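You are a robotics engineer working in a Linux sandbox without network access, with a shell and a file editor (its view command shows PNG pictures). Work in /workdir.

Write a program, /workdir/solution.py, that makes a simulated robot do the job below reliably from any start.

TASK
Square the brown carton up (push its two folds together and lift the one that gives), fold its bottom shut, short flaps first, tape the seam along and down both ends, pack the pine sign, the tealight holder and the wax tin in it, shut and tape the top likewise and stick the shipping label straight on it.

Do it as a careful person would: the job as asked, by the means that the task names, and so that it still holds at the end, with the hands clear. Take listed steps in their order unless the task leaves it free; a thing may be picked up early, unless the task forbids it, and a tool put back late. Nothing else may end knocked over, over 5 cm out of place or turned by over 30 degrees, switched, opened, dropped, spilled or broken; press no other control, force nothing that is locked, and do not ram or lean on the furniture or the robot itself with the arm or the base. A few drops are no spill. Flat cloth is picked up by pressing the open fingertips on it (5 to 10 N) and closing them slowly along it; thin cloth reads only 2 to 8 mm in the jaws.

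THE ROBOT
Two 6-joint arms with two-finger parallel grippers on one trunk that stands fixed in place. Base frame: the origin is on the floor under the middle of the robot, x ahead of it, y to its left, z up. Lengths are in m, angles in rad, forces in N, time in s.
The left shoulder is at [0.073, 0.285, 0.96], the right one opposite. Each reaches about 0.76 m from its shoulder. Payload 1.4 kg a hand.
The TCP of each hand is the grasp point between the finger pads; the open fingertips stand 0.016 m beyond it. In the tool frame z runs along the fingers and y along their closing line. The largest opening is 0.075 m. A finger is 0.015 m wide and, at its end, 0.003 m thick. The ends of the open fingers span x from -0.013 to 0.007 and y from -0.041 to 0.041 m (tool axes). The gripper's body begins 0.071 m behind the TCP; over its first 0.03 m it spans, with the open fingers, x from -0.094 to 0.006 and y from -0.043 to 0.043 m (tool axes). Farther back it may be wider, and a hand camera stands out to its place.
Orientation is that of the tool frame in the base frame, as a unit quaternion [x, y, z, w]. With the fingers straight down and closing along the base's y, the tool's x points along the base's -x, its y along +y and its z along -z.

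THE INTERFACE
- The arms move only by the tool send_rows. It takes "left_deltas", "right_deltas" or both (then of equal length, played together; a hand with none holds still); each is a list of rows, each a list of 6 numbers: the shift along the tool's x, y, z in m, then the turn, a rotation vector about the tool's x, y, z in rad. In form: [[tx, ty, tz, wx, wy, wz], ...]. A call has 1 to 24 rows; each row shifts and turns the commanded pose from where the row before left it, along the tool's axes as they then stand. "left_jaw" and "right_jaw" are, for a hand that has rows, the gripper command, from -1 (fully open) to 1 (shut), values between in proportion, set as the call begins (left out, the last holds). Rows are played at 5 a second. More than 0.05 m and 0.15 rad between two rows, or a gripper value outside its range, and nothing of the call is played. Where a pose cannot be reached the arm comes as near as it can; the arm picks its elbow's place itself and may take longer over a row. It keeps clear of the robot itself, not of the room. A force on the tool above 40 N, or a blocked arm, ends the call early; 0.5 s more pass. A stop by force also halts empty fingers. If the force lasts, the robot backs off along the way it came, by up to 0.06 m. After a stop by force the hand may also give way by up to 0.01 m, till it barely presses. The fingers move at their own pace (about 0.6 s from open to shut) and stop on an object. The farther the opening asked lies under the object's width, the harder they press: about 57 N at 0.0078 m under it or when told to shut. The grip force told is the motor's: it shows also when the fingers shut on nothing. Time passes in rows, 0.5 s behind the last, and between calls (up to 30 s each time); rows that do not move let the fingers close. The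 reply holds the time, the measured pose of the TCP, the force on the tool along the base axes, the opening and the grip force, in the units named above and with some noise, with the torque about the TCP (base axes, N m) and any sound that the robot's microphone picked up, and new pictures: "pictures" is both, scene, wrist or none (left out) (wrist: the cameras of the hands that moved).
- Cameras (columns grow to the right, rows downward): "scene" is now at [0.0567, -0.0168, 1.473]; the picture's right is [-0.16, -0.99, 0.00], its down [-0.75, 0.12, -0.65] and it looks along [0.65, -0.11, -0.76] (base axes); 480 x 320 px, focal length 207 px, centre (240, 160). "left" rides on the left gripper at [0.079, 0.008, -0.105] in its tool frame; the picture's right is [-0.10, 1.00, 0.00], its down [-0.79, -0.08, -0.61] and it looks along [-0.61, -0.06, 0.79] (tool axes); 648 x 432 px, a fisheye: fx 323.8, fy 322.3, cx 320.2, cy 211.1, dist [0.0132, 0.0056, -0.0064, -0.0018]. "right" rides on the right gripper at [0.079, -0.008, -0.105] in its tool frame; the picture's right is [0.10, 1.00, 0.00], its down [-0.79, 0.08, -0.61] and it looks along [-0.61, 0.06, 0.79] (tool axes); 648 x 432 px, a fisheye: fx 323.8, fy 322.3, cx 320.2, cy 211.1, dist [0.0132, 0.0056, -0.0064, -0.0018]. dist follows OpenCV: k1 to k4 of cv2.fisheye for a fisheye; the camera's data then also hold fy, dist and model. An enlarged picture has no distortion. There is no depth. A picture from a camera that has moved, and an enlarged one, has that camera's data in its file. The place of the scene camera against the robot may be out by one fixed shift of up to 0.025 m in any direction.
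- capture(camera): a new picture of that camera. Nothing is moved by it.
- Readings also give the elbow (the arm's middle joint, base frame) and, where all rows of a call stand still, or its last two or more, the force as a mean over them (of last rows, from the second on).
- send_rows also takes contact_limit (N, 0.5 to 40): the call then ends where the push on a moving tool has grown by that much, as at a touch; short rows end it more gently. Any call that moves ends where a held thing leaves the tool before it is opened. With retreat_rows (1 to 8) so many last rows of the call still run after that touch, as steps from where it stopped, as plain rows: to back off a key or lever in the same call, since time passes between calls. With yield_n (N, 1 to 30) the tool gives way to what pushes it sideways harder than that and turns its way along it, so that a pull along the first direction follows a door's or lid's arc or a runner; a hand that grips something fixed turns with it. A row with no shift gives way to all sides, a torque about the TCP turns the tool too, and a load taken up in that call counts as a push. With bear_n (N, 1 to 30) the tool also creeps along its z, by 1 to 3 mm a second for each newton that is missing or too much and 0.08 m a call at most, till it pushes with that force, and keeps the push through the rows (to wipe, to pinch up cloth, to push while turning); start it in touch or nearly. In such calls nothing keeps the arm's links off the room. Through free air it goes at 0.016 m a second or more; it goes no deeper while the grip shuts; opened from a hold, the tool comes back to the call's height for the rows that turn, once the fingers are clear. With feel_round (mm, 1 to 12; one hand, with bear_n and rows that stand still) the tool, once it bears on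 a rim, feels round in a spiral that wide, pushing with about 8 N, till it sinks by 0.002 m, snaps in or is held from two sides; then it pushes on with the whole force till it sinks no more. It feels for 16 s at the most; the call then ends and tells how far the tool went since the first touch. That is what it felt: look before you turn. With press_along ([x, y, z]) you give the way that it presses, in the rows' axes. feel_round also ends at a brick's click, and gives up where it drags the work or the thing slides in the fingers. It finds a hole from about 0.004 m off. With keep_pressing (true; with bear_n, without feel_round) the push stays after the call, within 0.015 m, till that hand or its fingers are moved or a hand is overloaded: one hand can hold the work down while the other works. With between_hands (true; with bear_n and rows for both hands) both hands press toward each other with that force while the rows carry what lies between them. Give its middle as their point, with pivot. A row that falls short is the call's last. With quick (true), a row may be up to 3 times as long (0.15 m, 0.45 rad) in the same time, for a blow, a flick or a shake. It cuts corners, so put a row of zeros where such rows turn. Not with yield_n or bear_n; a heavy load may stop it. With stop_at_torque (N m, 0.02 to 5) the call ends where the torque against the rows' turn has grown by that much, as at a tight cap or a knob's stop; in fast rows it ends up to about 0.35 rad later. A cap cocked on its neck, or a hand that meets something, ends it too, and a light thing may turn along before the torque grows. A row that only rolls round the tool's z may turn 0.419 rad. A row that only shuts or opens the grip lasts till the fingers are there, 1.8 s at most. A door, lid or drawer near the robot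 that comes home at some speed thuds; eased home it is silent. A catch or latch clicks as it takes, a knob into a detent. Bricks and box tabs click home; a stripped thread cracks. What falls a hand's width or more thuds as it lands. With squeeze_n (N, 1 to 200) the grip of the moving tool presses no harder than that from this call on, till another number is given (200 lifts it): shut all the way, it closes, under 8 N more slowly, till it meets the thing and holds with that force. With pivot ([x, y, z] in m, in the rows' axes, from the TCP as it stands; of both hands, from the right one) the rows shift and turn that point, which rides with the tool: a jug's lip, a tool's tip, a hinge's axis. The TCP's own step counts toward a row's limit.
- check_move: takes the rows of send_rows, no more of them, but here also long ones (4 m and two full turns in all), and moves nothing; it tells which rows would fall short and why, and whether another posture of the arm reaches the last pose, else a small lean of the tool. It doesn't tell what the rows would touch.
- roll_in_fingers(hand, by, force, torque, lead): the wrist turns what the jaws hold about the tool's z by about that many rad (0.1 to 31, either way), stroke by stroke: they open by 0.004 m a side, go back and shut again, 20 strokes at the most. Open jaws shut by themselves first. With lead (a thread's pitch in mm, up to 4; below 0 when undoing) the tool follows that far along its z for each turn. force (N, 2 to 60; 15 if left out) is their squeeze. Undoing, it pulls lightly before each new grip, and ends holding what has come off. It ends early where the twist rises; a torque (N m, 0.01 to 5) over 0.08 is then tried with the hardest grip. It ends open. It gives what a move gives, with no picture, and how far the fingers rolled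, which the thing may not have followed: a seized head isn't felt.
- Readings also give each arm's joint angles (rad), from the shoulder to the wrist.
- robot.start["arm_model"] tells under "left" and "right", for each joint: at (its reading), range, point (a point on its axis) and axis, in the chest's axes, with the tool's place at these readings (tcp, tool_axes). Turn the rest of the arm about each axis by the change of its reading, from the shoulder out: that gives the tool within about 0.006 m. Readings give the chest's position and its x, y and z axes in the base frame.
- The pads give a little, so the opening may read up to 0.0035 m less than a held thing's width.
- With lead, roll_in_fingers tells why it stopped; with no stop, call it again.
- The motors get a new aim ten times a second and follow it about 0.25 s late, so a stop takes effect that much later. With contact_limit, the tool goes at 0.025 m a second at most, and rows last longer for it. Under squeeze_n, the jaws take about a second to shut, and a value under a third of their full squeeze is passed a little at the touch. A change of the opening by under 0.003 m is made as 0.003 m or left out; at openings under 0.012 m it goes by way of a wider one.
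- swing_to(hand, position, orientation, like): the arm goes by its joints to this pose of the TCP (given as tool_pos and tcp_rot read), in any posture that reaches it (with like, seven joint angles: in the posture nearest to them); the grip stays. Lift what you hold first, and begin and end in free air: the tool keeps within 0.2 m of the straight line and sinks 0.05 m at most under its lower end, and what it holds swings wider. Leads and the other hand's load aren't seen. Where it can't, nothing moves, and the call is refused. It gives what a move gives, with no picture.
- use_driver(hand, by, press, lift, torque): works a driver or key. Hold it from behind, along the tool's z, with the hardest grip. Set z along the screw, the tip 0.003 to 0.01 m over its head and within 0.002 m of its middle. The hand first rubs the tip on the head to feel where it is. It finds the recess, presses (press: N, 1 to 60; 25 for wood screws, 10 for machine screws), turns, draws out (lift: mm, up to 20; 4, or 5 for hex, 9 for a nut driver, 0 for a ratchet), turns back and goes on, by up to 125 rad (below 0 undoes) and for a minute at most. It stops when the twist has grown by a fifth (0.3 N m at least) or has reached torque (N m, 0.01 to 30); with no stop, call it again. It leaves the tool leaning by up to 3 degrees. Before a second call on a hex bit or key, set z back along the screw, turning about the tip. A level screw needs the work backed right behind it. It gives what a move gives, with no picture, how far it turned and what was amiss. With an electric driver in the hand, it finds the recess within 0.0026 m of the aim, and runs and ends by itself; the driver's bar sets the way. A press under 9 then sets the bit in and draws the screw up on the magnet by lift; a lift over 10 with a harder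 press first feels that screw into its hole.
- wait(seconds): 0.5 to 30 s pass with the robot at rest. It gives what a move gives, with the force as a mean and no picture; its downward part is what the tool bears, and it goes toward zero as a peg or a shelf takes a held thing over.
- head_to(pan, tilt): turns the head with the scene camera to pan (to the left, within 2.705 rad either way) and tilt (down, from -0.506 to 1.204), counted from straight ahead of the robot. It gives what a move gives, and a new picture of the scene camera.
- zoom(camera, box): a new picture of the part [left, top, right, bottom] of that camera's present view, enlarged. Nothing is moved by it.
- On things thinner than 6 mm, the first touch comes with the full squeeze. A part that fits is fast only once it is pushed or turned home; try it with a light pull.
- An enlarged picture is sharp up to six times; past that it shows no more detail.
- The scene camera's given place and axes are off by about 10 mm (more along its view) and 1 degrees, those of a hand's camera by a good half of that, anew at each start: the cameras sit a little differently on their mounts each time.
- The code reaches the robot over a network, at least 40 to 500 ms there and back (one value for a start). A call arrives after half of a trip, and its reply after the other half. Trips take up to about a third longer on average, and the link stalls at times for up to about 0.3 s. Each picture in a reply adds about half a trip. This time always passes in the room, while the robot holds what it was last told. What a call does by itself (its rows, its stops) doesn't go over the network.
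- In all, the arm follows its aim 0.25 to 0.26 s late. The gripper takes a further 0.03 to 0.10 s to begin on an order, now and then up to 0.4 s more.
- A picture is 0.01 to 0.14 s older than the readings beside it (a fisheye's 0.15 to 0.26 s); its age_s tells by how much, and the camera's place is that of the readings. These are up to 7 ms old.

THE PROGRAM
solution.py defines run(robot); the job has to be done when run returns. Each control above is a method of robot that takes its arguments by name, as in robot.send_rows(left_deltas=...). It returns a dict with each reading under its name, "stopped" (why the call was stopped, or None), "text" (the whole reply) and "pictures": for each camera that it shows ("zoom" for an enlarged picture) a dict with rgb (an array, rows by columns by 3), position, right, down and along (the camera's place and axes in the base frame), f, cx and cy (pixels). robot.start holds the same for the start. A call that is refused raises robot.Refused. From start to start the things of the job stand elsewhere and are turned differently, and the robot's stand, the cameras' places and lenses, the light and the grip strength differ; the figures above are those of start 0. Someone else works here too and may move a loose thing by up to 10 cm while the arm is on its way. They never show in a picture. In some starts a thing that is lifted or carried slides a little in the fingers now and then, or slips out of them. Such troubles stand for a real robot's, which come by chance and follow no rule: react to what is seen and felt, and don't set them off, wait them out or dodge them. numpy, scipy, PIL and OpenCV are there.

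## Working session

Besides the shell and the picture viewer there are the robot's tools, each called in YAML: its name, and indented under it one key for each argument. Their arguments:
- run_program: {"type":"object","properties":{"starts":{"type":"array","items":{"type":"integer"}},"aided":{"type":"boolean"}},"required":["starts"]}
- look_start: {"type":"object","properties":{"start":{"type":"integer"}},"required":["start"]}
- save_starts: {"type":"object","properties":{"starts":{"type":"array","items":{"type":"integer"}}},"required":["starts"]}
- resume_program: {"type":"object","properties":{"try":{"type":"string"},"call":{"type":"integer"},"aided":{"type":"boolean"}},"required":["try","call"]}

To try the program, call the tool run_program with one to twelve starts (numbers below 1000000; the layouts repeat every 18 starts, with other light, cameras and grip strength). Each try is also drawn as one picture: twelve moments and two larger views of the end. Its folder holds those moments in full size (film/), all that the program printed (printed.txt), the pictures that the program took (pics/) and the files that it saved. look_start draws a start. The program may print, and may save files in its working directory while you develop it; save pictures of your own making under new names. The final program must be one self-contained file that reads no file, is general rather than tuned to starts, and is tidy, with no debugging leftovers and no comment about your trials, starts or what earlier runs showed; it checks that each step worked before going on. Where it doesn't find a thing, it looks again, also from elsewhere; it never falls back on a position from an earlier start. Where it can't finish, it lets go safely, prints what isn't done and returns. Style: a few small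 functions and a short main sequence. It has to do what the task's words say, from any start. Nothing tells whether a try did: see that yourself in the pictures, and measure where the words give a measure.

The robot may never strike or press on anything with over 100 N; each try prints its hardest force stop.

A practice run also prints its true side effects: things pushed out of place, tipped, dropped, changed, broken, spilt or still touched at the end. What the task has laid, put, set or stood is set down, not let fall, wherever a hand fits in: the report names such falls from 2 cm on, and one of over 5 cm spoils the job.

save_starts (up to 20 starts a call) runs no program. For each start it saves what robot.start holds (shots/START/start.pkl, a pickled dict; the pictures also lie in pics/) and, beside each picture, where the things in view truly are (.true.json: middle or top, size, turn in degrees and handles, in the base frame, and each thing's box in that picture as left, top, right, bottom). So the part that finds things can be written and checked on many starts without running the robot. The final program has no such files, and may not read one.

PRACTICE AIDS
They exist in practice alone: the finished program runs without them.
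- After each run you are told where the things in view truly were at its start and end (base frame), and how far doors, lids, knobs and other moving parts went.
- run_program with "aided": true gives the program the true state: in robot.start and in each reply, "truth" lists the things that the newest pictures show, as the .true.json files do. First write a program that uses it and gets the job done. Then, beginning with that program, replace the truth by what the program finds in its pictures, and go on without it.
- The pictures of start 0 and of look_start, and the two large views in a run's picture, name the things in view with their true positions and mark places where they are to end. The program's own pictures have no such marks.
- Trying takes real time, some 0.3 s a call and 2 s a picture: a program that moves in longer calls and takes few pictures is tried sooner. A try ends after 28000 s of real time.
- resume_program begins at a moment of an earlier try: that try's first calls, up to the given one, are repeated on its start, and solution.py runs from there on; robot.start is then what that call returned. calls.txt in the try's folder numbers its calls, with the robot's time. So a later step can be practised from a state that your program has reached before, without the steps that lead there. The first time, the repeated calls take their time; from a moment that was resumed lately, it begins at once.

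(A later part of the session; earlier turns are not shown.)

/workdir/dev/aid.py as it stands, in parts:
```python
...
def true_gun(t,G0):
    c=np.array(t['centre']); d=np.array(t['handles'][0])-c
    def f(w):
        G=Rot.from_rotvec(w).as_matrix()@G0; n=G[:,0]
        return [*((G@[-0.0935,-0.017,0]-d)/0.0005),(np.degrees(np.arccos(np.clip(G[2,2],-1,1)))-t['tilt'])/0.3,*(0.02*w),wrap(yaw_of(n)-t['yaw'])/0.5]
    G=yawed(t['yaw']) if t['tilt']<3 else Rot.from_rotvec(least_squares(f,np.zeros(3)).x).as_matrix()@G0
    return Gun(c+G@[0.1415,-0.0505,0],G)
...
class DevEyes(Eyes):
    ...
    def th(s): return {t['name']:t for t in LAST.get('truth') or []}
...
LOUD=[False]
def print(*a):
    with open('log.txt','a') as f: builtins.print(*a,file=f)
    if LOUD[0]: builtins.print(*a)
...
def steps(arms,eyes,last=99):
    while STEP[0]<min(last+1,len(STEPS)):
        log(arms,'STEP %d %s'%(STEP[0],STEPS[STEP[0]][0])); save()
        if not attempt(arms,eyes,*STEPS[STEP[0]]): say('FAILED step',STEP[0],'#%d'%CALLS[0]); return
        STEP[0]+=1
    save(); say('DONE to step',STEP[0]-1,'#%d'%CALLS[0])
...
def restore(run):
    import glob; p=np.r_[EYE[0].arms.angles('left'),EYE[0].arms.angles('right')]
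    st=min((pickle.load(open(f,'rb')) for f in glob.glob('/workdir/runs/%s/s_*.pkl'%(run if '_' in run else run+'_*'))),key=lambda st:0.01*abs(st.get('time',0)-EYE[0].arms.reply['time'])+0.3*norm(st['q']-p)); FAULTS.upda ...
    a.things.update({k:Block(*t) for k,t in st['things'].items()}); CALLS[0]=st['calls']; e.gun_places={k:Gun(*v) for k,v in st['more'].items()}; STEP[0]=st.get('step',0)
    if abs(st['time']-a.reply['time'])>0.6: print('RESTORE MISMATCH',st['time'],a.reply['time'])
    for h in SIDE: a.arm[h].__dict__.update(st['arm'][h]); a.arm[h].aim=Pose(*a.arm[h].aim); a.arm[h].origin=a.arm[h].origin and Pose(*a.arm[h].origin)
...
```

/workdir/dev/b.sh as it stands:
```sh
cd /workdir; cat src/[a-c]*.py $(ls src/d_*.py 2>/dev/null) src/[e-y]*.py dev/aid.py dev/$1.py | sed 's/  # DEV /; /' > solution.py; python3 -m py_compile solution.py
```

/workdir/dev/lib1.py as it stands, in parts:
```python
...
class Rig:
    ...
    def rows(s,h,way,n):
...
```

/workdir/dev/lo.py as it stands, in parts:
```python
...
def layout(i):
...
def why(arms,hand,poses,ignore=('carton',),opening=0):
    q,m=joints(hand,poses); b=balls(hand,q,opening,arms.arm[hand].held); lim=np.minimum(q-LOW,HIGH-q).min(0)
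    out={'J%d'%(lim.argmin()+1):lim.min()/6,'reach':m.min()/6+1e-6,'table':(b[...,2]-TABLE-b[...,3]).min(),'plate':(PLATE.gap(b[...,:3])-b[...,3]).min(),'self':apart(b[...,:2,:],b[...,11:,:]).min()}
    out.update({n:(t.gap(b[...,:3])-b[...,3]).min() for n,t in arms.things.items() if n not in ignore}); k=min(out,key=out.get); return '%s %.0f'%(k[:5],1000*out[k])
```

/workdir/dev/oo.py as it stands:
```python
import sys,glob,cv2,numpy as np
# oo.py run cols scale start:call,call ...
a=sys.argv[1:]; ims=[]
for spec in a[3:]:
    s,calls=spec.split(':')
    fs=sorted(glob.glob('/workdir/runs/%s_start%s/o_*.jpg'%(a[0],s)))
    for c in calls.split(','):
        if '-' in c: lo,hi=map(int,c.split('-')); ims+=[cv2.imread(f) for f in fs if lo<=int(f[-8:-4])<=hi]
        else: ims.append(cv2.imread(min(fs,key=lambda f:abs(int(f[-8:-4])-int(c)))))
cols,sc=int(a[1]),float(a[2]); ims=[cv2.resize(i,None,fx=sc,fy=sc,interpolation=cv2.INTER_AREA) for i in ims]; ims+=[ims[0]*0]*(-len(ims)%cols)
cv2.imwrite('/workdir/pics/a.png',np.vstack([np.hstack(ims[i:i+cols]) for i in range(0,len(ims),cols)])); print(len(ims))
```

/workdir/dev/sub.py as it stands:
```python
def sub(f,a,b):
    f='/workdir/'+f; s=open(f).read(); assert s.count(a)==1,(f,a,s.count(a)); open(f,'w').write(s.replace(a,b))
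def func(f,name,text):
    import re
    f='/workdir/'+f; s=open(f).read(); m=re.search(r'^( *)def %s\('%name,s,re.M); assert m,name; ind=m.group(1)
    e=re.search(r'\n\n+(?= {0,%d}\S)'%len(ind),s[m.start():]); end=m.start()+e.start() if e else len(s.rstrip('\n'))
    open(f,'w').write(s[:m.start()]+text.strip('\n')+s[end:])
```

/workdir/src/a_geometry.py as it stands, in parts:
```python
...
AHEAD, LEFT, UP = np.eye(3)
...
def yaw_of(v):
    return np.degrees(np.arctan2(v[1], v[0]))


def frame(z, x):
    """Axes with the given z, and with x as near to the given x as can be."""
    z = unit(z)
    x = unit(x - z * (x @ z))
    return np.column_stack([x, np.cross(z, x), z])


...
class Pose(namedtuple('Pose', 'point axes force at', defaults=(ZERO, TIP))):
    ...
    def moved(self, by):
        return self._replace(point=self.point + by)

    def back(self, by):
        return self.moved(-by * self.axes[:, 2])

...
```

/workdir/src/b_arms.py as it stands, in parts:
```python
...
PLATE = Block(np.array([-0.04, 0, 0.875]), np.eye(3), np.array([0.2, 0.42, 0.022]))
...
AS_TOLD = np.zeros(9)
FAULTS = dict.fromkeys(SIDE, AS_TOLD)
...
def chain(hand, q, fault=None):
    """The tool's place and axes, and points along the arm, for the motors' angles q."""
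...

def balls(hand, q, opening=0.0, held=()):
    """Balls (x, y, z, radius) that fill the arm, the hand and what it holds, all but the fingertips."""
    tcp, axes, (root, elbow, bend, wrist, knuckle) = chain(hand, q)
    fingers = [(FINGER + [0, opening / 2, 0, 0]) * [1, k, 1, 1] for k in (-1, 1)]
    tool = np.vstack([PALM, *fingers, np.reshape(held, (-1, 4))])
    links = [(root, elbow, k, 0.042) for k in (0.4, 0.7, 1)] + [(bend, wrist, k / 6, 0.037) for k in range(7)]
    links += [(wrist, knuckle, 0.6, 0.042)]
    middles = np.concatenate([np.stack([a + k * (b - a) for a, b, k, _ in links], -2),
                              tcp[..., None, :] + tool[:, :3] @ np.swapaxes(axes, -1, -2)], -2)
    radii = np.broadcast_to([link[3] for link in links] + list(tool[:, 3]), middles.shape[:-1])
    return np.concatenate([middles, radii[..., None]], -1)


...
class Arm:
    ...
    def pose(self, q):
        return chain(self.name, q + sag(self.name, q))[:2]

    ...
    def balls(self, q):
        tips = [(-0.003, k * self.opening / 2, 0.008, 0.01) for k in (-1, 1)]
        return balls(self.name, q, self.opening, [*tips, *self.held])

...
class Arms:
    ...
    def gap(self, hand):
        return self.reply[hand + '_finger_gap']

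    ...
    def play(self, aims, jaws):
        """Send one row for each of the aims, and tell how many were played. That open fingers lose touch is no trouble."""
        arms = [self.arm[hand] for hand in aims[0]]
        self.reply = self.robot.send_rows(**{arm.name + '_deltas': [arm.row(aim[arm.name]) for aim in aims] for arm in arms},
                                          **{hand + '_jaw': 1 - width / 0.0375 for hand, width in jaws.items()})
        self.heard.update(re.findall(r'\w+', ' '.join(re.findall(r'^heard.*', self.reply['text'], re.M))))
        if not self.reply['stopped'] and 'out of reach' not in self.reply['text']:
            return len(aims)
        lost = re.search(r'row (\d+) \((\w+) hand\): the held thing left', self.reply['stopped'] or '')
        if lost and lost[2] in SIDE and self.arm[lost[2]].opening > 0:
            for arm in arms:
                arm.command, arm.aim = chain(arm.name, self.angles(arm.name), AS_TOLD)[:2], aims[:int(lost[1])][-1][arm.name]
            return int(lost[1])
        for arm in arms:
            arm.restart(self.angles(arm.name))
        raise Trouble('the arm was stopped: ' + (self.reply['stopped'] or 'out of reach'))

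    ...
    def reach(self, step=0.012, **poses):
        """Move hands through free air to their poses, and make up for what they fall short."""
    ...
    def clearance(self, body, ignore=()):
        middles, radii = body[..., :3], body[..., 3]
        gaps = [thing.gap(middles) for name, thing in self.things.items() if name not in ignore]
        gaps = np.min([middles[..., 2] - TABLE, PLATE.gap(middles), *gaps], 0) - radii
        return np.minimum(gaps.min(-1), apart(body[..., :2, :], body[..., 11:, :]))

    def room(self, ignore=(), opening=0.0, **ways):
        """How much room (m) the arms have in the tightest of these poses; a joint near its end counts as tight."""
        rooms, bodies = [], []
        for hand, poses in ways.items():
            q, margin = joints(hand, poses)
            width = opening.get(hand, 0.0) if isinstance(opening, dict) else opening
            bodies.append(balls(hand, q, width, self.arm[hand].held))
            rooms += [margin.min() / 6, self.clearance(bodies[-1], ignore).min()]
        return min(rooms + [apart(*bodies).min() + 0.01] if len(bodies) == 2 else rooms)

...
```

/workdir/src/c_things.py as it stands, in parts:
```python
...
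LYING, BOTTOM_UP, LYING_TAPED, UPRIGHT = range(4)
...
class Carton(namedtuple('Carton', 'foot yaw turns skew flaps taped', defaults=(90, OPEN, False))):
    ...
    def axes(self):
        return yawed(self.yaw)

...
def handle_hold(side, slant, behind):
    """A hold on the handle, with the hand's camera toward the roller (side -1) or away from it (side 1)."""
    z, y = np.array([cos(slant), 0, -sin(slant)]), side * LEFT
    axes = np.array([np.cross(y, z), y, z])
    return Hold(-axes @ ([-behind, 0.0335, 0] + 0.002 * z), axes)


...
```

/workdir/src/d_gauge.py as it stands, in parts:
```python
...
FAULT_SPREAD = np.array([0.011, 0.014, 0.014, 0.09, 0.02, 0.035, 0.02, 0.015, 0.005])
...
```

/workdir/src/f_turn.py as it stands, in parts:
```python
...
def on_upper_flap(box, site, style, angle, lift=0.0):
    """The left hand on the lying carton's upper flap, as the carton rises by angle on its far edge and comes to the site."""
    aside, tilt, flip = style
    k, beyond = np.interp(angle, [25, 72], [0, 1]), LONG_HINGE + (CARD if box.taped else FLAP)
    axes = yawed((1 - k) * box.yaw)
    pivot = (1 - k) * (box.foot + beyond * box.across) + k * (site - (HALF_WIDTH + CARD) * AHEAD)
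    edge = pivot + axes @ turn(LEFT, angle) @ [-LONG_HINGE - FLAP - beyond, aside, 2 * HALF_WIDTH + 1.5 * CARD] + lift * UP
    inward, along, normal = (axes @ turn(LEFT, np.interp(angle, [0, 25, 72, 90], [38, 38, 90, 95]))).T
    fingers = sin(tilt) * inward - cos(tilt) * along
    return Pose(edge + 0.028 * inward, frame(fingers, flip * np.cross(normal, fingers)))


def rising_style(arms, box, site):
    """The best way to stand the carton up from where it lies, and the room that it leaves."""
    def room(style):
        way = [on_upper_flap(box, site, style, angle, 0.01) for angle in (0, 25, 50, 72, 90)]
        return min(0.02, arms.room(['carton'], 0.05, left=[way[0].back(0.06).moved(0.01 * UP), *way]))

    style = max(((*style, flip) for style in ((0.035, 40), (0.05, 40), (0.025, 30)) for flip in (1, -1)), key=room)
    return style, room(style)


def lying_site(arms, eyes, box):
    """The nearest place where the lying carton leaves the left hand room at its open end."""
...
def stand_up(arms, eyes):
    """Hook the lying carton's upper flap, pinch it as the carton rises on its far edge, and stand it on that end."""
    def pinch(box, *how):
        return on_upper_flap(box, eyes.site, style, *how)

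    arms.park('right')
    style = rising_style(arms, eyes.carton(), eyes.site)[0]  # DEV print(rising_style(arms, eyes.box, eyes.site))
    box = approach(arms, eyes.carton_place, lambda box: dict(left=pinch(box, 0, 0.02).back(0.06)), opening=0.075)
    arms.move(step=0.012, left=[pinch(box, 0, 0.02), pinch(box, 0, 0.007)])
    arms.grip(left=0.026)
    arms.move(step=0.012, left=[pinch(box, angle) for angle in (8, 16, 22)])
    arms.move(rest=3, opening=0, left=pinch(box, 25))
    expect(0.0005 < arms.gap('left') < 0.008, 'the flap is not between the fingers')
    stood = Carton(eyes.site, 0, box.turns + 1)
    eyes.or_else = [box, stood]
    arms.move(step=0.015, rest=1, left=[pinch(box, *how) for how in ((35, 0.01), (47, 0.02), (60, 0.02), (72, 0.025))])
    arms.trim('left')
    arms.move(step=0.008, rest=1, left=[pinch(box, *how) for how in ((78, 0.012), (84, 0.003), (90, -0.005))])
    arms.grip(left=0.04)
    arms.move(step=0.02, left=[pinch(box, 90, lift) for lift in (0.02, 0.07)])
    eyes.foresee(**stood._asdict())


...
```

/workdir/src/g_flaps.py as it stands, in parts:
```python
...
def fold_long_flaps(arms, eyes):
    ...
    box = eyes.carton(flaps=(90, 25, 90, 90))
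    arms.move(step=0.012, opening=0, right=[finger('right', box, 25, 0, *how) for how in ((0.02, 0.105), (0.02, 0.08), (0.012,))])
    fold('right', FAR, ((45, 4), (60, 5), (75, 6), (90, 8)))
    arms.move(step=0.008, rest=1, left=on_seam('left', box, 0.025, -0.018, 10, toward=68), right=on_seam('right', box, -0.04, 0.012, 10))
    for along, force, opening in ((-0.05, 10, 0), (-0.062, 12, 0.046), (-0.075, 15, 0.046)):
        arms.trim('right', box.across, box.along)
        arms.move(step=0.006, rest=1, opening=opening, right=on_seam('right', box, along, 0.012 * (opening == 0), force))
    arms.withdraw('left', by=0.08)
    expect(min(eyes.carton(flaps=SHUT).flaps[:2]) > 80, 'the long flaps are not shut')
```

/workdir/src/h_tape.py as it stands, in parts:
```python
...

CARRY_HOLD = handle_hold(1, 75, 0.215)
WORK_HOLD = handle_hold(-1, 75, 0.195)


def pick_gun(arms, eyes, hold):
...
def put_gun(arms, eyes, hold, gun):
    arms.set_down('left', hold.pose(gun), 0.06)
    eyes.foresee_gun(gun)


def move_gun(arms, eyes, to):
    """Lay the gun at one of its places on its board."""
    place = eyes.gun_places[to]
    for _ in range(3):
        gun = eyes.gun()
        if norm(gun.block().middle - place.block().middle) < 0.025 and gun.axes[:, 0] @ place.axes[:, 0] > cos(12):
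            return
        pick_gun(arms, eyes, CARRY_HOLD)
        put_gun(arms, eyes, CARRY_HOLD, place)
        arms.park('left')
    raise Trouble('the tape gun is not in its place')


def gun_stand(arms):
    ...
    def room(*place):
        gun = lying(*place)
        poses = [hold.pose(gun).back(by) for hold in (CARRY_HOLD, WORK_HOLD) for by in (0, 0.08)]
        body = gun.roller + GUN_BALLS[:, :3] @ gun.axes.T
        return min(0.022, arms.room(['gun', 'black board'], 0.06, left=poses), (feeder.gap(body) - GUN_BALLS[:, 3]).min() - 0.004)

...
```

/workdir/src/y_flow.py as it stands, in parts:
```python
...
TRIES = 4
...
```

```bash
cd /workdir && cat > dev/m3.py <<'E'
TRACE={'stand_up'}; SHOW='zoom'; SPLIT=1; LOCAL=True; ONLY='left'
def main(arms,eyes):
    restore('145'); LOUD[0]=True
    stand_up(arms,eyes)
E
sh dev/b.sh m3; ls runs | tail -5
```

```text
144_start9
145_start14
145_start16
145_start3
145_start7
```

resume_program:
  try: "145_start3"
  call: 195
  aided: true

```text
start 3: the program ran to its end; ended at 419 s after 38 calls; force stops 0; side effects: none; picture: runs/146_start3/film.png
truly, at the start (base frame, m): pine sign middle [0.529, -0.335, 0.764], turned -68.0 degrees; brown carton inside top [0.348, 0.069, 0.818], turned -96.0 degrees; tealight holder middle [0.433, -0.423, 0.775], turned -74.0 degrees; wax tin middle [0.399, -0.331, 0.769], turned -70.0 degrees; shipping label middle [0.569, 0.495, 0.83], turned -93.0 degrees; brown carton back bottom flap middle [0.289, -0.076, 0.751], turned to 0.0 degrees (shut 90.0, open 0.0); brown carton left bottom flap middle [0.311, 0.103, 0.748], turned to 0.0 degrees (shut 90.0, open 0.0); brown carton front bottom flap middle [0.304, 0.074, 0.742], turned to 0.0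 degrees (shut 90.0, open 0.0); brown carton back wall middle [0.378, -0.084, 0.751], turned to 178.0 degrees (shut 90.0, open 0.0); brown carton left wall middle [0.396, 0.095, 0.748], turned to 2.0 degrees (shut 90.0, open 0.0); brown carton back top flap middle [0.466, -0.093, 0.751], turned to 0.0 degrees (shut 90.0, open 0.0); brown carton left top flap middle [0.48, 0.086, 0.748], turned to 0.0 degrees (shut 90.0, open 0.0); brown carton front top flap middle [0.481, 0.056, 0.742], turned to 0.0 degrees (shut 90.0, open 0.0); red work board middle [0.463, -0.359, 0.747], turned -70.0 degrees; carton leaflet middle [0.689, 0.014, 0.873], turned -91.0 degrees; red tape gun middle [0.491, 0.358, 0.784], turned -3.0 degrees
truly, at the end (base frame, m): pine sign middle [0.529, -0.335, 0.764], turned -68.0 degrees; brown carton inside top [0.372, 0.06, 0.911], turned -83.0 degrees; tealight holder middle [0.433, -0.423, 0.775], turned -74.0 degrees; wax tin middle [0.399, -0.331, 0.769], turned -70.0 degrees; shipping label middle [0.569, 0.495, 0.83], turned -93.0 degrees; brown carton back bottom flap middle [0.449, 0.029, 0.955], turned to -1.5 degrees (shut 90.0, open 0.0); brown carton left bottom flap middle [0.359, 0.146, 0.951], turned to 0.1 degrees (shut 90.0, open 0.0); brown carton front bottom flap middle [0.296, 0.05, 0.955], turned to 0.1 degrees (shut 90.0, open 0.0); brown carton back wall middle [0.448, 0.029, 0.866], turned to 105.7 degrees (shut 90.0, open 0.0); brown carton right bottom flap middle [0.385, -0.066, 0.951], turned to 0.0 degrees (shut 90.0, open 0.0); brown carton left wall middle [0.359, 0.146, 0.866], turned to 74.3 degrees (shut 90.0, open 0.0); brown carton right wall middle [0.385, -0.067, 0.866], turned to 74.3 degrees (shut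 90.0, open 0.0); brown carton back top flap middle [0.448, 0.029, 0.778], turned to -0.3 degrees (shut 90.0, open 0.0); brown carton left top flap middle [0.359, 0.146, 0.782], turned to -0.2 degrees (shut 90.0, open 0.0); brown carton front top flap middle [0.296, 0.05, 0.778], turned to 0.4 degrees (shut 90.0, open 0.0); brown carton right top flap middle [0.385, -0.066, 0.782], turned to 0.5 degrees (shut 90.0, open 0.0)
truly, parts that move: brown carton back bottom flap turns from 90 (shut) to 0 (open) degrees: 0 at the start, -4.6 to 0.3 on the way, -1.5 at the end; brown carton left bottom flap turns from 90 (shut) to 0 (open) degrees: 0 at the start, 0 to 0.8 on the way, 0.1 at the end; brown carton front bottom flap turns from 90 (shut) to 0 (open) degrees: 0 at the start, -0.1 to 0.2 on the way, 0.1 at the end; brown carton back wall turns from 90 (shut) to 0 (open) degrees: 178 at the start, 45 to 178 on the way, 105.7 at the end; brown carton left wall turns from 90 (shut) to 0 (open) degrees: 2 at the start, 2 to 135 on the way, 74.3 at the end; brown carton back top flap turns from 90 (shut) to 0 (open) degrees: 0 at the start, -0.6 to 6.2 on the way, -0.3 at the end; brown carton left top flap turns from 90 (shut) to 0 (open) degrees: 0 at the start, -0.2 to 0.2 on the way, -0.2 at the end; brown carton front top flap turns from 90 (shut) to 0 (open) degrees: 0 at the start, 0 to 1.4 on the way, 0.4 at the end
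 381 #195 > stand_up
 384 #197 BOX 0 (0.383 -0.128) y-4 a92
((0.05, 40, -1), np.float64(0.019444574655180125))
 390 #202  .stand L(0 2 -6) T 0 (0.383 -0.125) y-4 a90 in (-104 45 86)(51 -77 -40)
 391 #204  .stand L(-2 2 -6) T 0 (0.384 -0.124) y-4 a88 in (-103 45 73)(52 -76 -40)
 395 #207  .stand L(0 1 -3) T 0 (0.405 -0.110) y-11 a82 OFF 4 0 0.008 in (-110 27 81)(63 -69 -35)
 396 #209  .stand L(0 2 -1) T 0 (0.421 -0.109) y-13 a80 OFF 12 0 0.023 in (-110 25 81)(69 -67 -27)
 398 #211  .stand L(0 2 1) T 0 (0.434 -0.108) y-15 a79 OFF 17 -0 0.033 in (-109 24 82)(73 -66 -20)
 399 #213  .stand L(-7 3 -15) T 0 (0.443 -0.098) y-14 a71 OFF 26 -6 0.054 in (-113 14 77)(78 -62 -10)
 401 #215  .stand L(-8 4 -14) T 0 (0.414 -0.067) y-12 a71 OFF 38 -9 0.075 in (-112 14 76)(78 -62 -8)
 402 #217  .stand L(-8 3 -8) T 1 (0.374 -0.048) y-8 a71[ 0 -5  0  0] OFF -37 -10 0.036 in (-112 14 78)(78 -62 -7)
 404 #219  .stand L(-6 -1 -3) T 1 (0.334 0.004) y-3 a71[ 0 -4  0  0] OFF -19 -10 0.038 in (-112 13 80)(78 -62 -6)
 406 #221  .stand L(-1 0 0) T 1 (0.303 0.046) y-0 a71[ 0 -4  0  0] OFF -5 -10 0.044 in (-113 13 78)(78 -62 -7)
 407 #223  .stand L(7 0 1) T 1 (0.317 0.046) y1 a71[ 0 -4  0  0] OFF -2 -10 0.025 in (-112 13 78)(78 -62 -7)
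 409 #225  .stand L(7 -1 -7) T 1 (0.337 0.046) y2 a71[ 0 -4  0  0] OFF 3 -11 0.018 in (-113 12 78)(79 -62 -5)
 411 #227  .stand L(6 2 -26) T 1 (0.359 0.036) y3 a71[ 0 -4  0  0] OFF 5 -14 0.020 in (-112 12 79)(79 -62 -5)
 415 #230  .stand L(0 3 -10) T 1 (0.372 0.040) y7 a74[ 0 -2  0  0] in (-128 27 84)(61 -77 -15)
 416 #232  .stand L(-4 3 -3) T 1 (0.372 0.040) y7 a74[ 0 -2  0  0] in (-171 27 87)(62 -77 -16)
```

```bash
cd /workdir && python dev/oo.py 146 3 1 3:202,204,207,211,213,219,225,227,230
```

```text
9
```

View /workdir/pics/a.png

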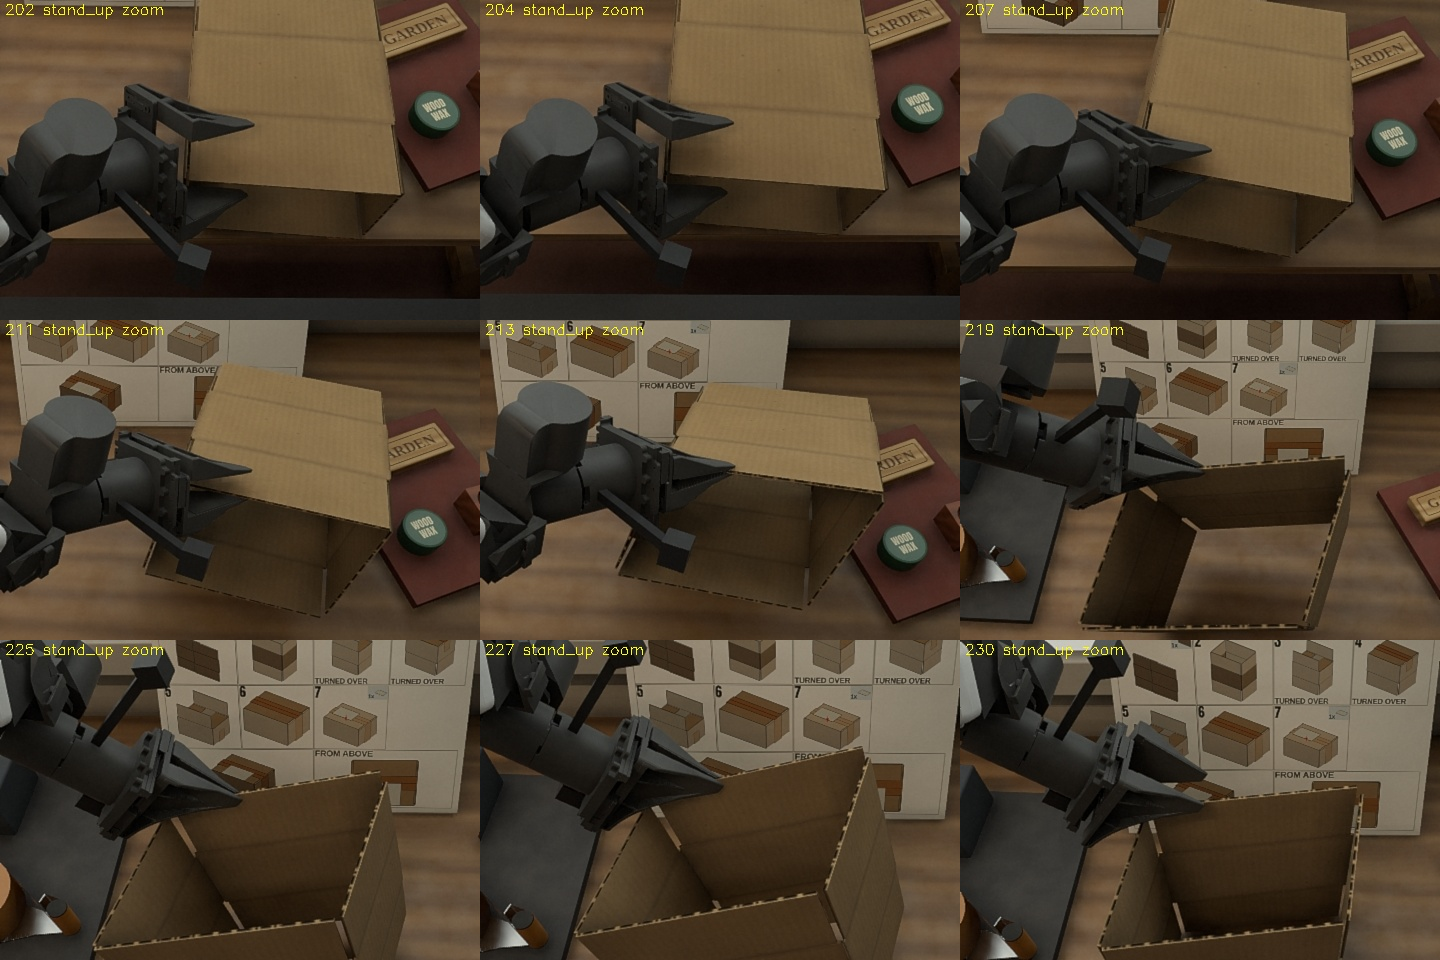

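```bash
cd /workdir && cat > dev/t1.py <<'E'
exec(open('/workdir/dev/sub.py').read())
sub('src/f_turn.py',"    aside, tilt, flip = style\n","    aside, tilt = style\n")
sub('src/f_turn.py',"frame(fingers, flip * np.cross(normal, fingers))","frame(fingers, np.cross(normal, fingers))")
sub('src/f_turn.py',"style = max(((*style, flip) for style in ((0.035, 40), (0.05, 40), (0.025, 30)) for flip in (1, -1)), key=room)","style = max(((0.035, 40), (0.05, 40), (0.025, 30)), key=room)")
exec(open('/workdir/dev/lo.py').read())
for i in range(18):
    arms,e=layout(i); r=[]
    for t in (LYING,LYING_TAPED):
        p=lying_site(arms,e,e.box._replace(turns=t,skew=90,yaw=0)); s,room=rising_style(arms,p,e.site)
        way=[on_upper_flap(p,e.site,s,a,0.01) for a in (0,25,50,72,90)]
        r.append('%s y%d %s %.0f %s'%((p.foot-e.site)[:2].round(2),p.yaw,s,1000*room,why(arms,'left',[way[0].back(0.06).moved(0.01*UP),*way],opening=0.05)))
    print(i,e.site[:2].round(2),*r)
E
python dev/t1.py
```

```text
0 [0.38 0.03] [ 0.06 -0.12] y0 (0.035, 40) 20 plate 36 [ 0.06 -0.12] y0 (0.035, 40) 20 plate 36
1 [0.39 0.03] [ 0.   -0.03] y-20 (0.035, 40) 20 J3 27 [0.04 0.  ] y-10 (0.035, 40) 20 J3 27
2 [ 0.38 -0.02] [ 0.04 -0.09] y0 (0.035, 40) 20 plate 25 [ 0.04 -0.09] y0 (0.035, 40) 20 plate 25
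3 [0.38 0.03] [0.04 0.  ] y-10 (0.025, 30) 20 J3 24 [0.04 0.  ] y-10 (0.025, 30) 20 J3 24
4 [ 0.44 -0.01] [ 0.04 -0.12] y0 (0.025, 30) 20 reach 52 [ 0.06 -0.12] y0 (0.025, 30) 20 reach 52
5 [0.38 0.03] [0.06 0.  ] y-10 (0.035, 40) 20 J3 31 [0.06 0.  ] y-10 (0.035, 40) 20 J3 31
6 [0.4  0.03] [ 0.06 -0.03] y0 (0.035, 40) 20 J3 28 [ 0.06 -0.03] y0 (0.035, 40) 20 J3 28
7 [ 0.41 -0.02] [0.04 0.  ] y0 (0.035, 40) 20 J3 28 [0.04 0.  ] y0 (0.035, 40) 20 J3 28
8 [0.38 0.03] [-0.02 -0.06] y-20 (0.025, 30) 20 J3 22 [0.04 0.  ] y-10 (0.035, 40) 20 J3 22
9 [0.38 0.03] [ 0.04 -0.06] y0 (0.035, 40) 20 J3 23 [ 0.04 -0.06] y0 (0.035, 40) 20 J3 23
10 [0.38 0.03] [ 0.   -0.03] y-20 (0.05, 40) 20 J3 21 [0.04 0.  ] y-10 (0.025, 30) 20 J3 23
11 [0.38 0.03] [0.04 0.  ] y-10 (0.035, 40) 20 J3 22 [0.04 0.  ] y-10 (0.035, 40) 20 J3 22
12 [0.38 0.03] [ 0.04 -0.06] y0 (0.035, 40) 20 J3 22 [ 0.04 -0.06] y0 (0.035, 40) 20 J3 22
13 [ 0.4  -0.05] [0.06 0.  ] y0 (0.035, 40) 20 J3 43 [0.06 0.  ] y0 (0.035, 40) 20 J3 43
14 [ 0.36 -0.  ] [0. 0.] y-20 (0.025, 30) 16 J3 16 [ 0.   -0.03] y-20 (0.025, 30) 20 J3 22
15 [ 0.38 -0.03] [-0.02 -0.03] y-20 (0.05, 40) 20 plate 21 [0.04 0.  ] y0 (0.035, 40) 20 J3 23
16 [0.35 0.03] [ 0.   -0.06] y-20 (0.025, 30) 13 plate 13 [0.06 0.  ] y-10 (0.025, 30) 20 J3 20
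17 [ 0.38 -0.  ] [ 0.04 -0.03] y0 (0.035, 40) 20 J3 23 [ 0.04 -0.03] y0 (0.035, 40) 20 J3 23
```

```bash
cd /workdir && grep -h "#135\|#151" runs/145_start14/log.txt | head; grep -rh "would meet" runs/1[2-4]*/log.txt | sed 's/.*: the arm would/the arm would/; s/;.*//' | sort | uniq -c; grep -n "^13[3-6]" runs/145_start14/calls.txt | cut -c1-400; grep -rh "commanded pose" runs/*/printed.txt | head -3 | cut -c1-500
```

```text
     #135 left hand  row 5 (row 5: the arm would meet the robot's body; short by 0.006 m and 0.0 rad)
#135 T move_gun>pick_gun>play: the arm was stopped: out of reach
     #151 left hand  row 5 (row 5: the arm would meet the robot's body; short by 0.008 m and 0.0 rad)
#151 T move_gun>pick_gun>play: the arm was stopped: out of reach
      1 the arm would meet the other
      7 the arm would meet the other arm
     17 the arm would meet the robot's body
133:133 280.3 s send_rows
134:134 280.5 s zoom
135:135 282.4 s send_rows
136:136 282.6 s zoom
TEXT ['stops so far: 1', 'stopped in row 5 (right hand): the arm was blocked (hand on something outside); the commanded pose is now the measured one']
STOP stopped in row 5 (right hand): the arm was blocked (hand on something outside); the commanded pose is now the measured one
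TEXT ['stops so far: 2', 'stopped in row 16 (right hand): the arm was blocked (hand on something outside); the commanded pose is now the measured one']
```

```bash
cd /workdir && grep -rh "short by" runs/*/log.txt runs/*/printed.txt | cut -c1-260 | awk 'length>120' | sort -u | shuf -n 8 --random-source=solution.py; grep -rh "commanded pose" runs/*/printed.txt runs/*/log.txt | grep -v "blocked\|stopped in" | head -3 | cut -c1-400
```

```text
down 0.86 0.1 left hand would fall short: row 18, 19, 20, 21, 22, 23 (row 18: the arm would meet the robot's body; short by 0.006 m and 0.0 rad; no clear posture reaches the last pose from here)
p25roll 0.76 0.1 left hand would fall short: row 4, 5, 6, 7, 8, 9, 10, 11, 12, 13, 14, 15, 16, 17, 18, 19, 20, 21, 22, 23 (row 4: joint 6 at its end (1 is at the shoulder); short by 0.015 m and 0.017 rad; no clear posture reaches the last pose fro
p25roll 0.76 0.3 left hand would fall short: row 13, 14, 15, 16, 17, 18, 19, 20, 21, 22, 23 (row 13: joint 3 at its end (1 is at the shoulder); short by 0.015 m and 0.0 rad; no clear posture reaches the last pose from here)
p45 0.86 0.1 left hand would fall short: row 18, 19, 20, 21, 22, 23 (row 18: the arm would meet the robot's body; short by 0.009 m and 0.0 rad; no clear posture reaches the last pose from here)
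left hand out of reach, approached as far as the arm can: row 1 (row 1: the arm would meet the robot's body; short by 0.015 m and 0.087 rad)
p25roll- 0.76 0.0 left hand would fall short: row 13, 14, 15, 16, 17, 18, 19, 20, 21, 22, 23 (row 13: the arm would meet the robot's body; short by 0.011 m and 0.0 rad; no clear posture reaches the last pose from here)
down 0.76 0.3 left hand would fall short: row 16, 17, 18, 19, 20, 21, 22, 23 (row 16: the arm would meet the robot's body; short by 0.011 m and 0.0 rad; no clear posture reaches the last pose from here)
TEXT ['right hand out of reach, approached as far as the arm can: row 1 (row 1: joint 6 at its end (1 is at the shoulder); short by 0.002 m and 0.07 rad)']
```

```bash
cd /workdir && cat > dev/t1.py <<'E'
exec(open('/workdir/dev/sub.py').read())
sub('src/b_arms.py','''def balls(hand, q, opening=0.0, held=()):''','''def balls(hand, q, opening=0.0, held=(), fault=None):''')
sub('src/b_arms.py','''knuckle) = chain(hand, q)
    fingers''','''knuckle) = chain(hand, q, fault)
    fingers''')
sub('src/b_arms.py','''            rooms += [margin.min() / 6, self.clearance(bodies[-1], ignore).min()]
''','''            believed = balls(hand, q, width, fault=AS_TOLD)
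            rooms += [margin.min() / 6, self.clearance(bodies[-1], ignore).min(), (PLATE.gap(believed[..., :3]) - believed[..., 3]).min()]
''')
sub('src/b_arms.py','''        if not self.reply['stopped'] and 'out of reach' not in self.reply['text']:
            return len(aims)
''','''        short = re.findall(r'(\\w+) hand out of reach.*?: row ([\\d, ]+).*?short by ([\\d.]+)', self.reply['text'])
        if not self.reply['stopped'] and all(len(rows.split()) * float(by) < 0.015 for _, rows, by in short):
            for hand, _, _ in short:
                self.arm[hand].sure = False
            return len(aims)
''')
sub('src/h_tape.py','''        pick_gun(arms, eyes, CARRY_HOLD)
        put_gun(arms, eyes, CARRY_HOLD, place)
''','''        hold = max(CARRY_HOLDS, key=lambda hold: hold_room(arms, hold, gun, place))
        pick_gun(arms, eyes, hold)
        put_gun(arms, eyes, hold, place)
''')
sub('src/h_tape.py','''CARRY_HOLD = handle_hold(1, 75, 0.215)
WORK_HOLD = handle_hold(-1, 75, 0.195)

''','''CARRY_HOLDS = [handle_hold(1, slant, behind) for behind in (0.215, 0.195) for slant in (75, 85, 95)]
WORK_HOLD = handle_hold(-1, 75, 0.195)


def hold_room(arms, hold, *guns):
    return min(0.02, arms.room(['gun', 'black board'], 0.06, left=[hold.pose(gun).back(by) for gun in guns for by in (0, 0.08)]))

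''')
sub('src/h_tape.py','''        poses = [hold.pose(gun).back(by) for hold in (CARRY_HOLD, WORK_HOLD) for by in (0, 0.08)]
''','')
sub('src/h_tape.py','''min(0.022, arms.room(['gun', 'black board'], 0.06, left=poses), (feeder''','''min(hold_room(arms, CARRY_HOLDS[0], gun), hold_room(arms, WORK_HOLD, gun), (feeder''')
sub('src/g_flaps.py',"flaps[:2]) > 80,","flaps[:2]) > 70,")
sub('src/f_turn.py',"((78, 0.012), (84, 0.003), (90, -0.005))","((78, 0.018), (85, 0.01), (90, 0))")
exec(open('/workdir/dev/lo.py').read())
rng=np.random.default_rng(1)
for i in range(18):
    arms,e=layout(i); 
    if 'red tape gun' not in e.th: print(i,'no gun'); continue
    g=true_gun(e.th['red tape gun'],np.eye(3)); r=[]
    for k in range(6):
        FAULTS['left']=FAULT_SPREAD*rng.uniform(-1.6,1.6,9)*(k>0)
        rooms=[hold_room(arms,h,g) for h in CARRY_HOLDS]; r.append('%d:%.0f/%.0f'%(np.argmax(rooms),1000*rooms[0],1000*max(rooms)))
    print(i,g.roller.round(2),*r)
E
python dev/t1.py
```

```text
0 [0.71 0.16 0.78] 0:20/20 0:20/20 0:20/20 0:20/20 0:20/20 0:20/20
1 [0.58 0.22 0.78] 0:20/20 0:20/20 0:20/20 0:20/20 0:20/20 0:20/20
2 [0.63 0.15 0.78] 0:20/20 0:20/20 0:20/20 0:20/20 0:20/20 0:20/20
3 [0.63 0.3  0.78] 0:20/20 0:20/20 0:20/20 0:20/20 0:20/20 0:20/20
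4 [0.64 0.14 0.78] 0:20/20 0:20/20 0:20/20 0:20/20 0:20/20 0:20/20
5 [0.66 0.26 0.78] 0:20/20 0:20/20 0:20/20 0:20/20 0:20/20 0:20/20
6 [0.73 0.27 0.78] 0:20/20 0:20/20 0:20/20 0:20/20 0:20/20 0:20/20
7 [0.62 0.14 0.78] 0:20/20 0:20/20 0:20/20 0:20/20 0:20/20 0:20/20
8 [0.55 0.28 0.78] 0:20/20 0:20/20 0:20/20 1:19/20 1:14/20 0:20/20
9 [0.64 0.2  0.78] 0:20/20 0:20/20 0:20/20 0:20/20 0:20/20 0:20/20
10 [0.55 0.35 0.78] 0:20/20 0:20/20 1:19/20 0:20/20 0:20/20 0:20/20
11 [0.62 0.24 0.78] 0:20/20 0:20/20 0:20/20 0:20/20 0:20/20 0:20/20
12 [0.6  0.19 0.78] 0:20/20 0:20/20 0:20/20 0:20/20 0:20/20 0:20/20
13 [0.69 0.19 0.78] 0:20/20 0:20/20 0:20/20 0:20/20 0:20/20 0:20/20
14 [0.47 0.17 0.78] 5:-33/20 5:-33/12 5:-33/20 5:-33/20 5:-40/2 5:-43/2
15 [0.49 0.15 0.78] 4:-15/20 4:-15/20 4:-16/20 4:-19/20 4:-15/20 4:-15/20
16 [0.53 0.26 0.78] 1:18/20 1:6/20 5:-24/20 2:1/20 2:5/20 1:9/20
17 [0.53 0.17 0.78] 0:20/20 1:14/20 1:15/20 1:4/20 1:13/20 0:20/20
```

```bash
cd /workdir && cat > dev/t1.py <<'E'
exec(open('/workdir/dev/lo.py').read())
rng=np.random.default_rng(1)
H=[(1,s,0.215) for s in (75,85,95,105)]+[(1,85,0.205),(1,95,0.205),(-1,75,0.195),(-1,90,0.195)]
print(H)
for i in (14,15,16,17):
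    arms,e=layout(i); 
    g=true_gun(e.th['red tape gun'],np.eye(3)); print(i,yaw_of(g.axes[:,0]))
    for k in range(4):
        FAULTS['left']=FAULT_SPREAD*rng.uniform(-1.6,1.6,9)*(k>0)
        print('  ',*['%.0f(%s)'%(1000*hold_room(arms,handle_hold(*h),g),why(arms,'left',[handle_hold(*h).pose(g).back(b) for b in (0,0.08)],['gun','black board'],0.06)) for h in H])
E
python dev/t1.py
```

```text
[(1, 75, 0.215), (1, 85, 0.215), (1, 95, 0.215), (1, 105, 0.215), (1, 85, 0.205), (1, 95, 0.205), (-1, 75, 0.195), (-1, 90, 0.195)]
14 0.0
   -33(plate -33) -17(plate -17) 3(plate 3) 20(feede 24) -7(plate -7) 13(plate 13) -77(J6 -77) -94(J6 -94)
   -35(plate -33) -18(plate -17) 3(plate 3) 20(feede 24) -8(plate -7) 13(plate 13) -97(J6 -97) -112(J6 -112)
   -41(plate -33) -27(plate -17) -12(plate 3) 5(feede 24) -27(plate -7) -11(plate 13) -39(J6 -39) -63(J6 -63)
   -33(plate -33) -27(plate -17) -8(plate 3) 13(feede 24) -17(plate -7) 2(plate 13) -59(J6 -59) -80(J6 -80)
15 1.0
   -15(plate -15) 2(plate 2) 16(feede 16) 14(feede 14) 12(plate 12) 18(feede 18) -70(J6 -70) -86(J6 -86)
   -43(plate -15) -25(plate 2) 0(feede 16) 14(feede 14) -16(plate 12) 8(feede 18) -67(J6 -67) -85(J6 -85)
   -15(plate -15) 2(plate 2) 16(feede 16) 14(feede 14) 12(plate 12) 18(feede 18) -94(J6 -94) -107(J6 -107)
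   -42(plate -15) -22(plate 2) -5(feede 16) 14(feede 14) -22(plate 12) -1(feede 18) -59(J6 -59) -79(J6 -79)
16 5.0
   18(plate 18) 20(plate 34) 20(feede 43) 20(feede 34) 20(plate 44) 20(feede 36) -143(J6 -143) -149(J6 -149)
   18(plate 18) 20(plate 34) 20(feede 43) 20(feede 34) 20(plate 44) 20(feede 36) -144(J6 -144) -148(J6 -148)
   18(plate 18) 20(plate 34) 20(feede 43) 20(J4 33) 20(plate 44) 20(feede 36) -142(J6 -142) -148(J6 -148)
   18(plate 18) 20(plate 34) 20(feede 43) 20(feede 34) 20(plate 44) 20(feede 36) -137(J6 -137) -142(J6 -142)
17 -1.0
   20(plate 24) 20(feede 23) 19(feede 19) 15(feede 15) 20(feede 23) 19(feede 19) -113(J6 -113) -122(J6 -122)
   20(plate 24) 20(feede 23) 19(feede 19) 15(feede 15) 20(feede 23) 19(feede 19) -113(J6 -113) -121(J6 -121)
   -17(plate 24) 1(feede 23) 19(feede 19) 15(feede 15) 11(feede 23) 19(feede 19) -91(J6 -91) -104(J6 -104)
   20(plate 24) 20(feede 23) 19(feede 19) 15(feede 15) 20(feede 23) 19(feede 19) -131(J6 -131) -139(J6 -139)
```

```bash
cd /workdir && python - <<'E'
exec(open('/workdir/dev/sub.py').read())
sub('src/h_tape.py',"[handle_hold(1, slant, behind) for behind in (0.215, 0.195) for slant in (75, 85, 95)]","[handle_hold(1, slant, 0.215) for slant in (75, 85, 95, 105)]")
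E
cat > dev/m1.py <<'E'
TRACE=set(); SHOW='zoom'; TRIES=2
def main(arms,eyes):
    steps(arms,eyes)
E
sh dev/b.sh m1
```

```text
(no output)
```

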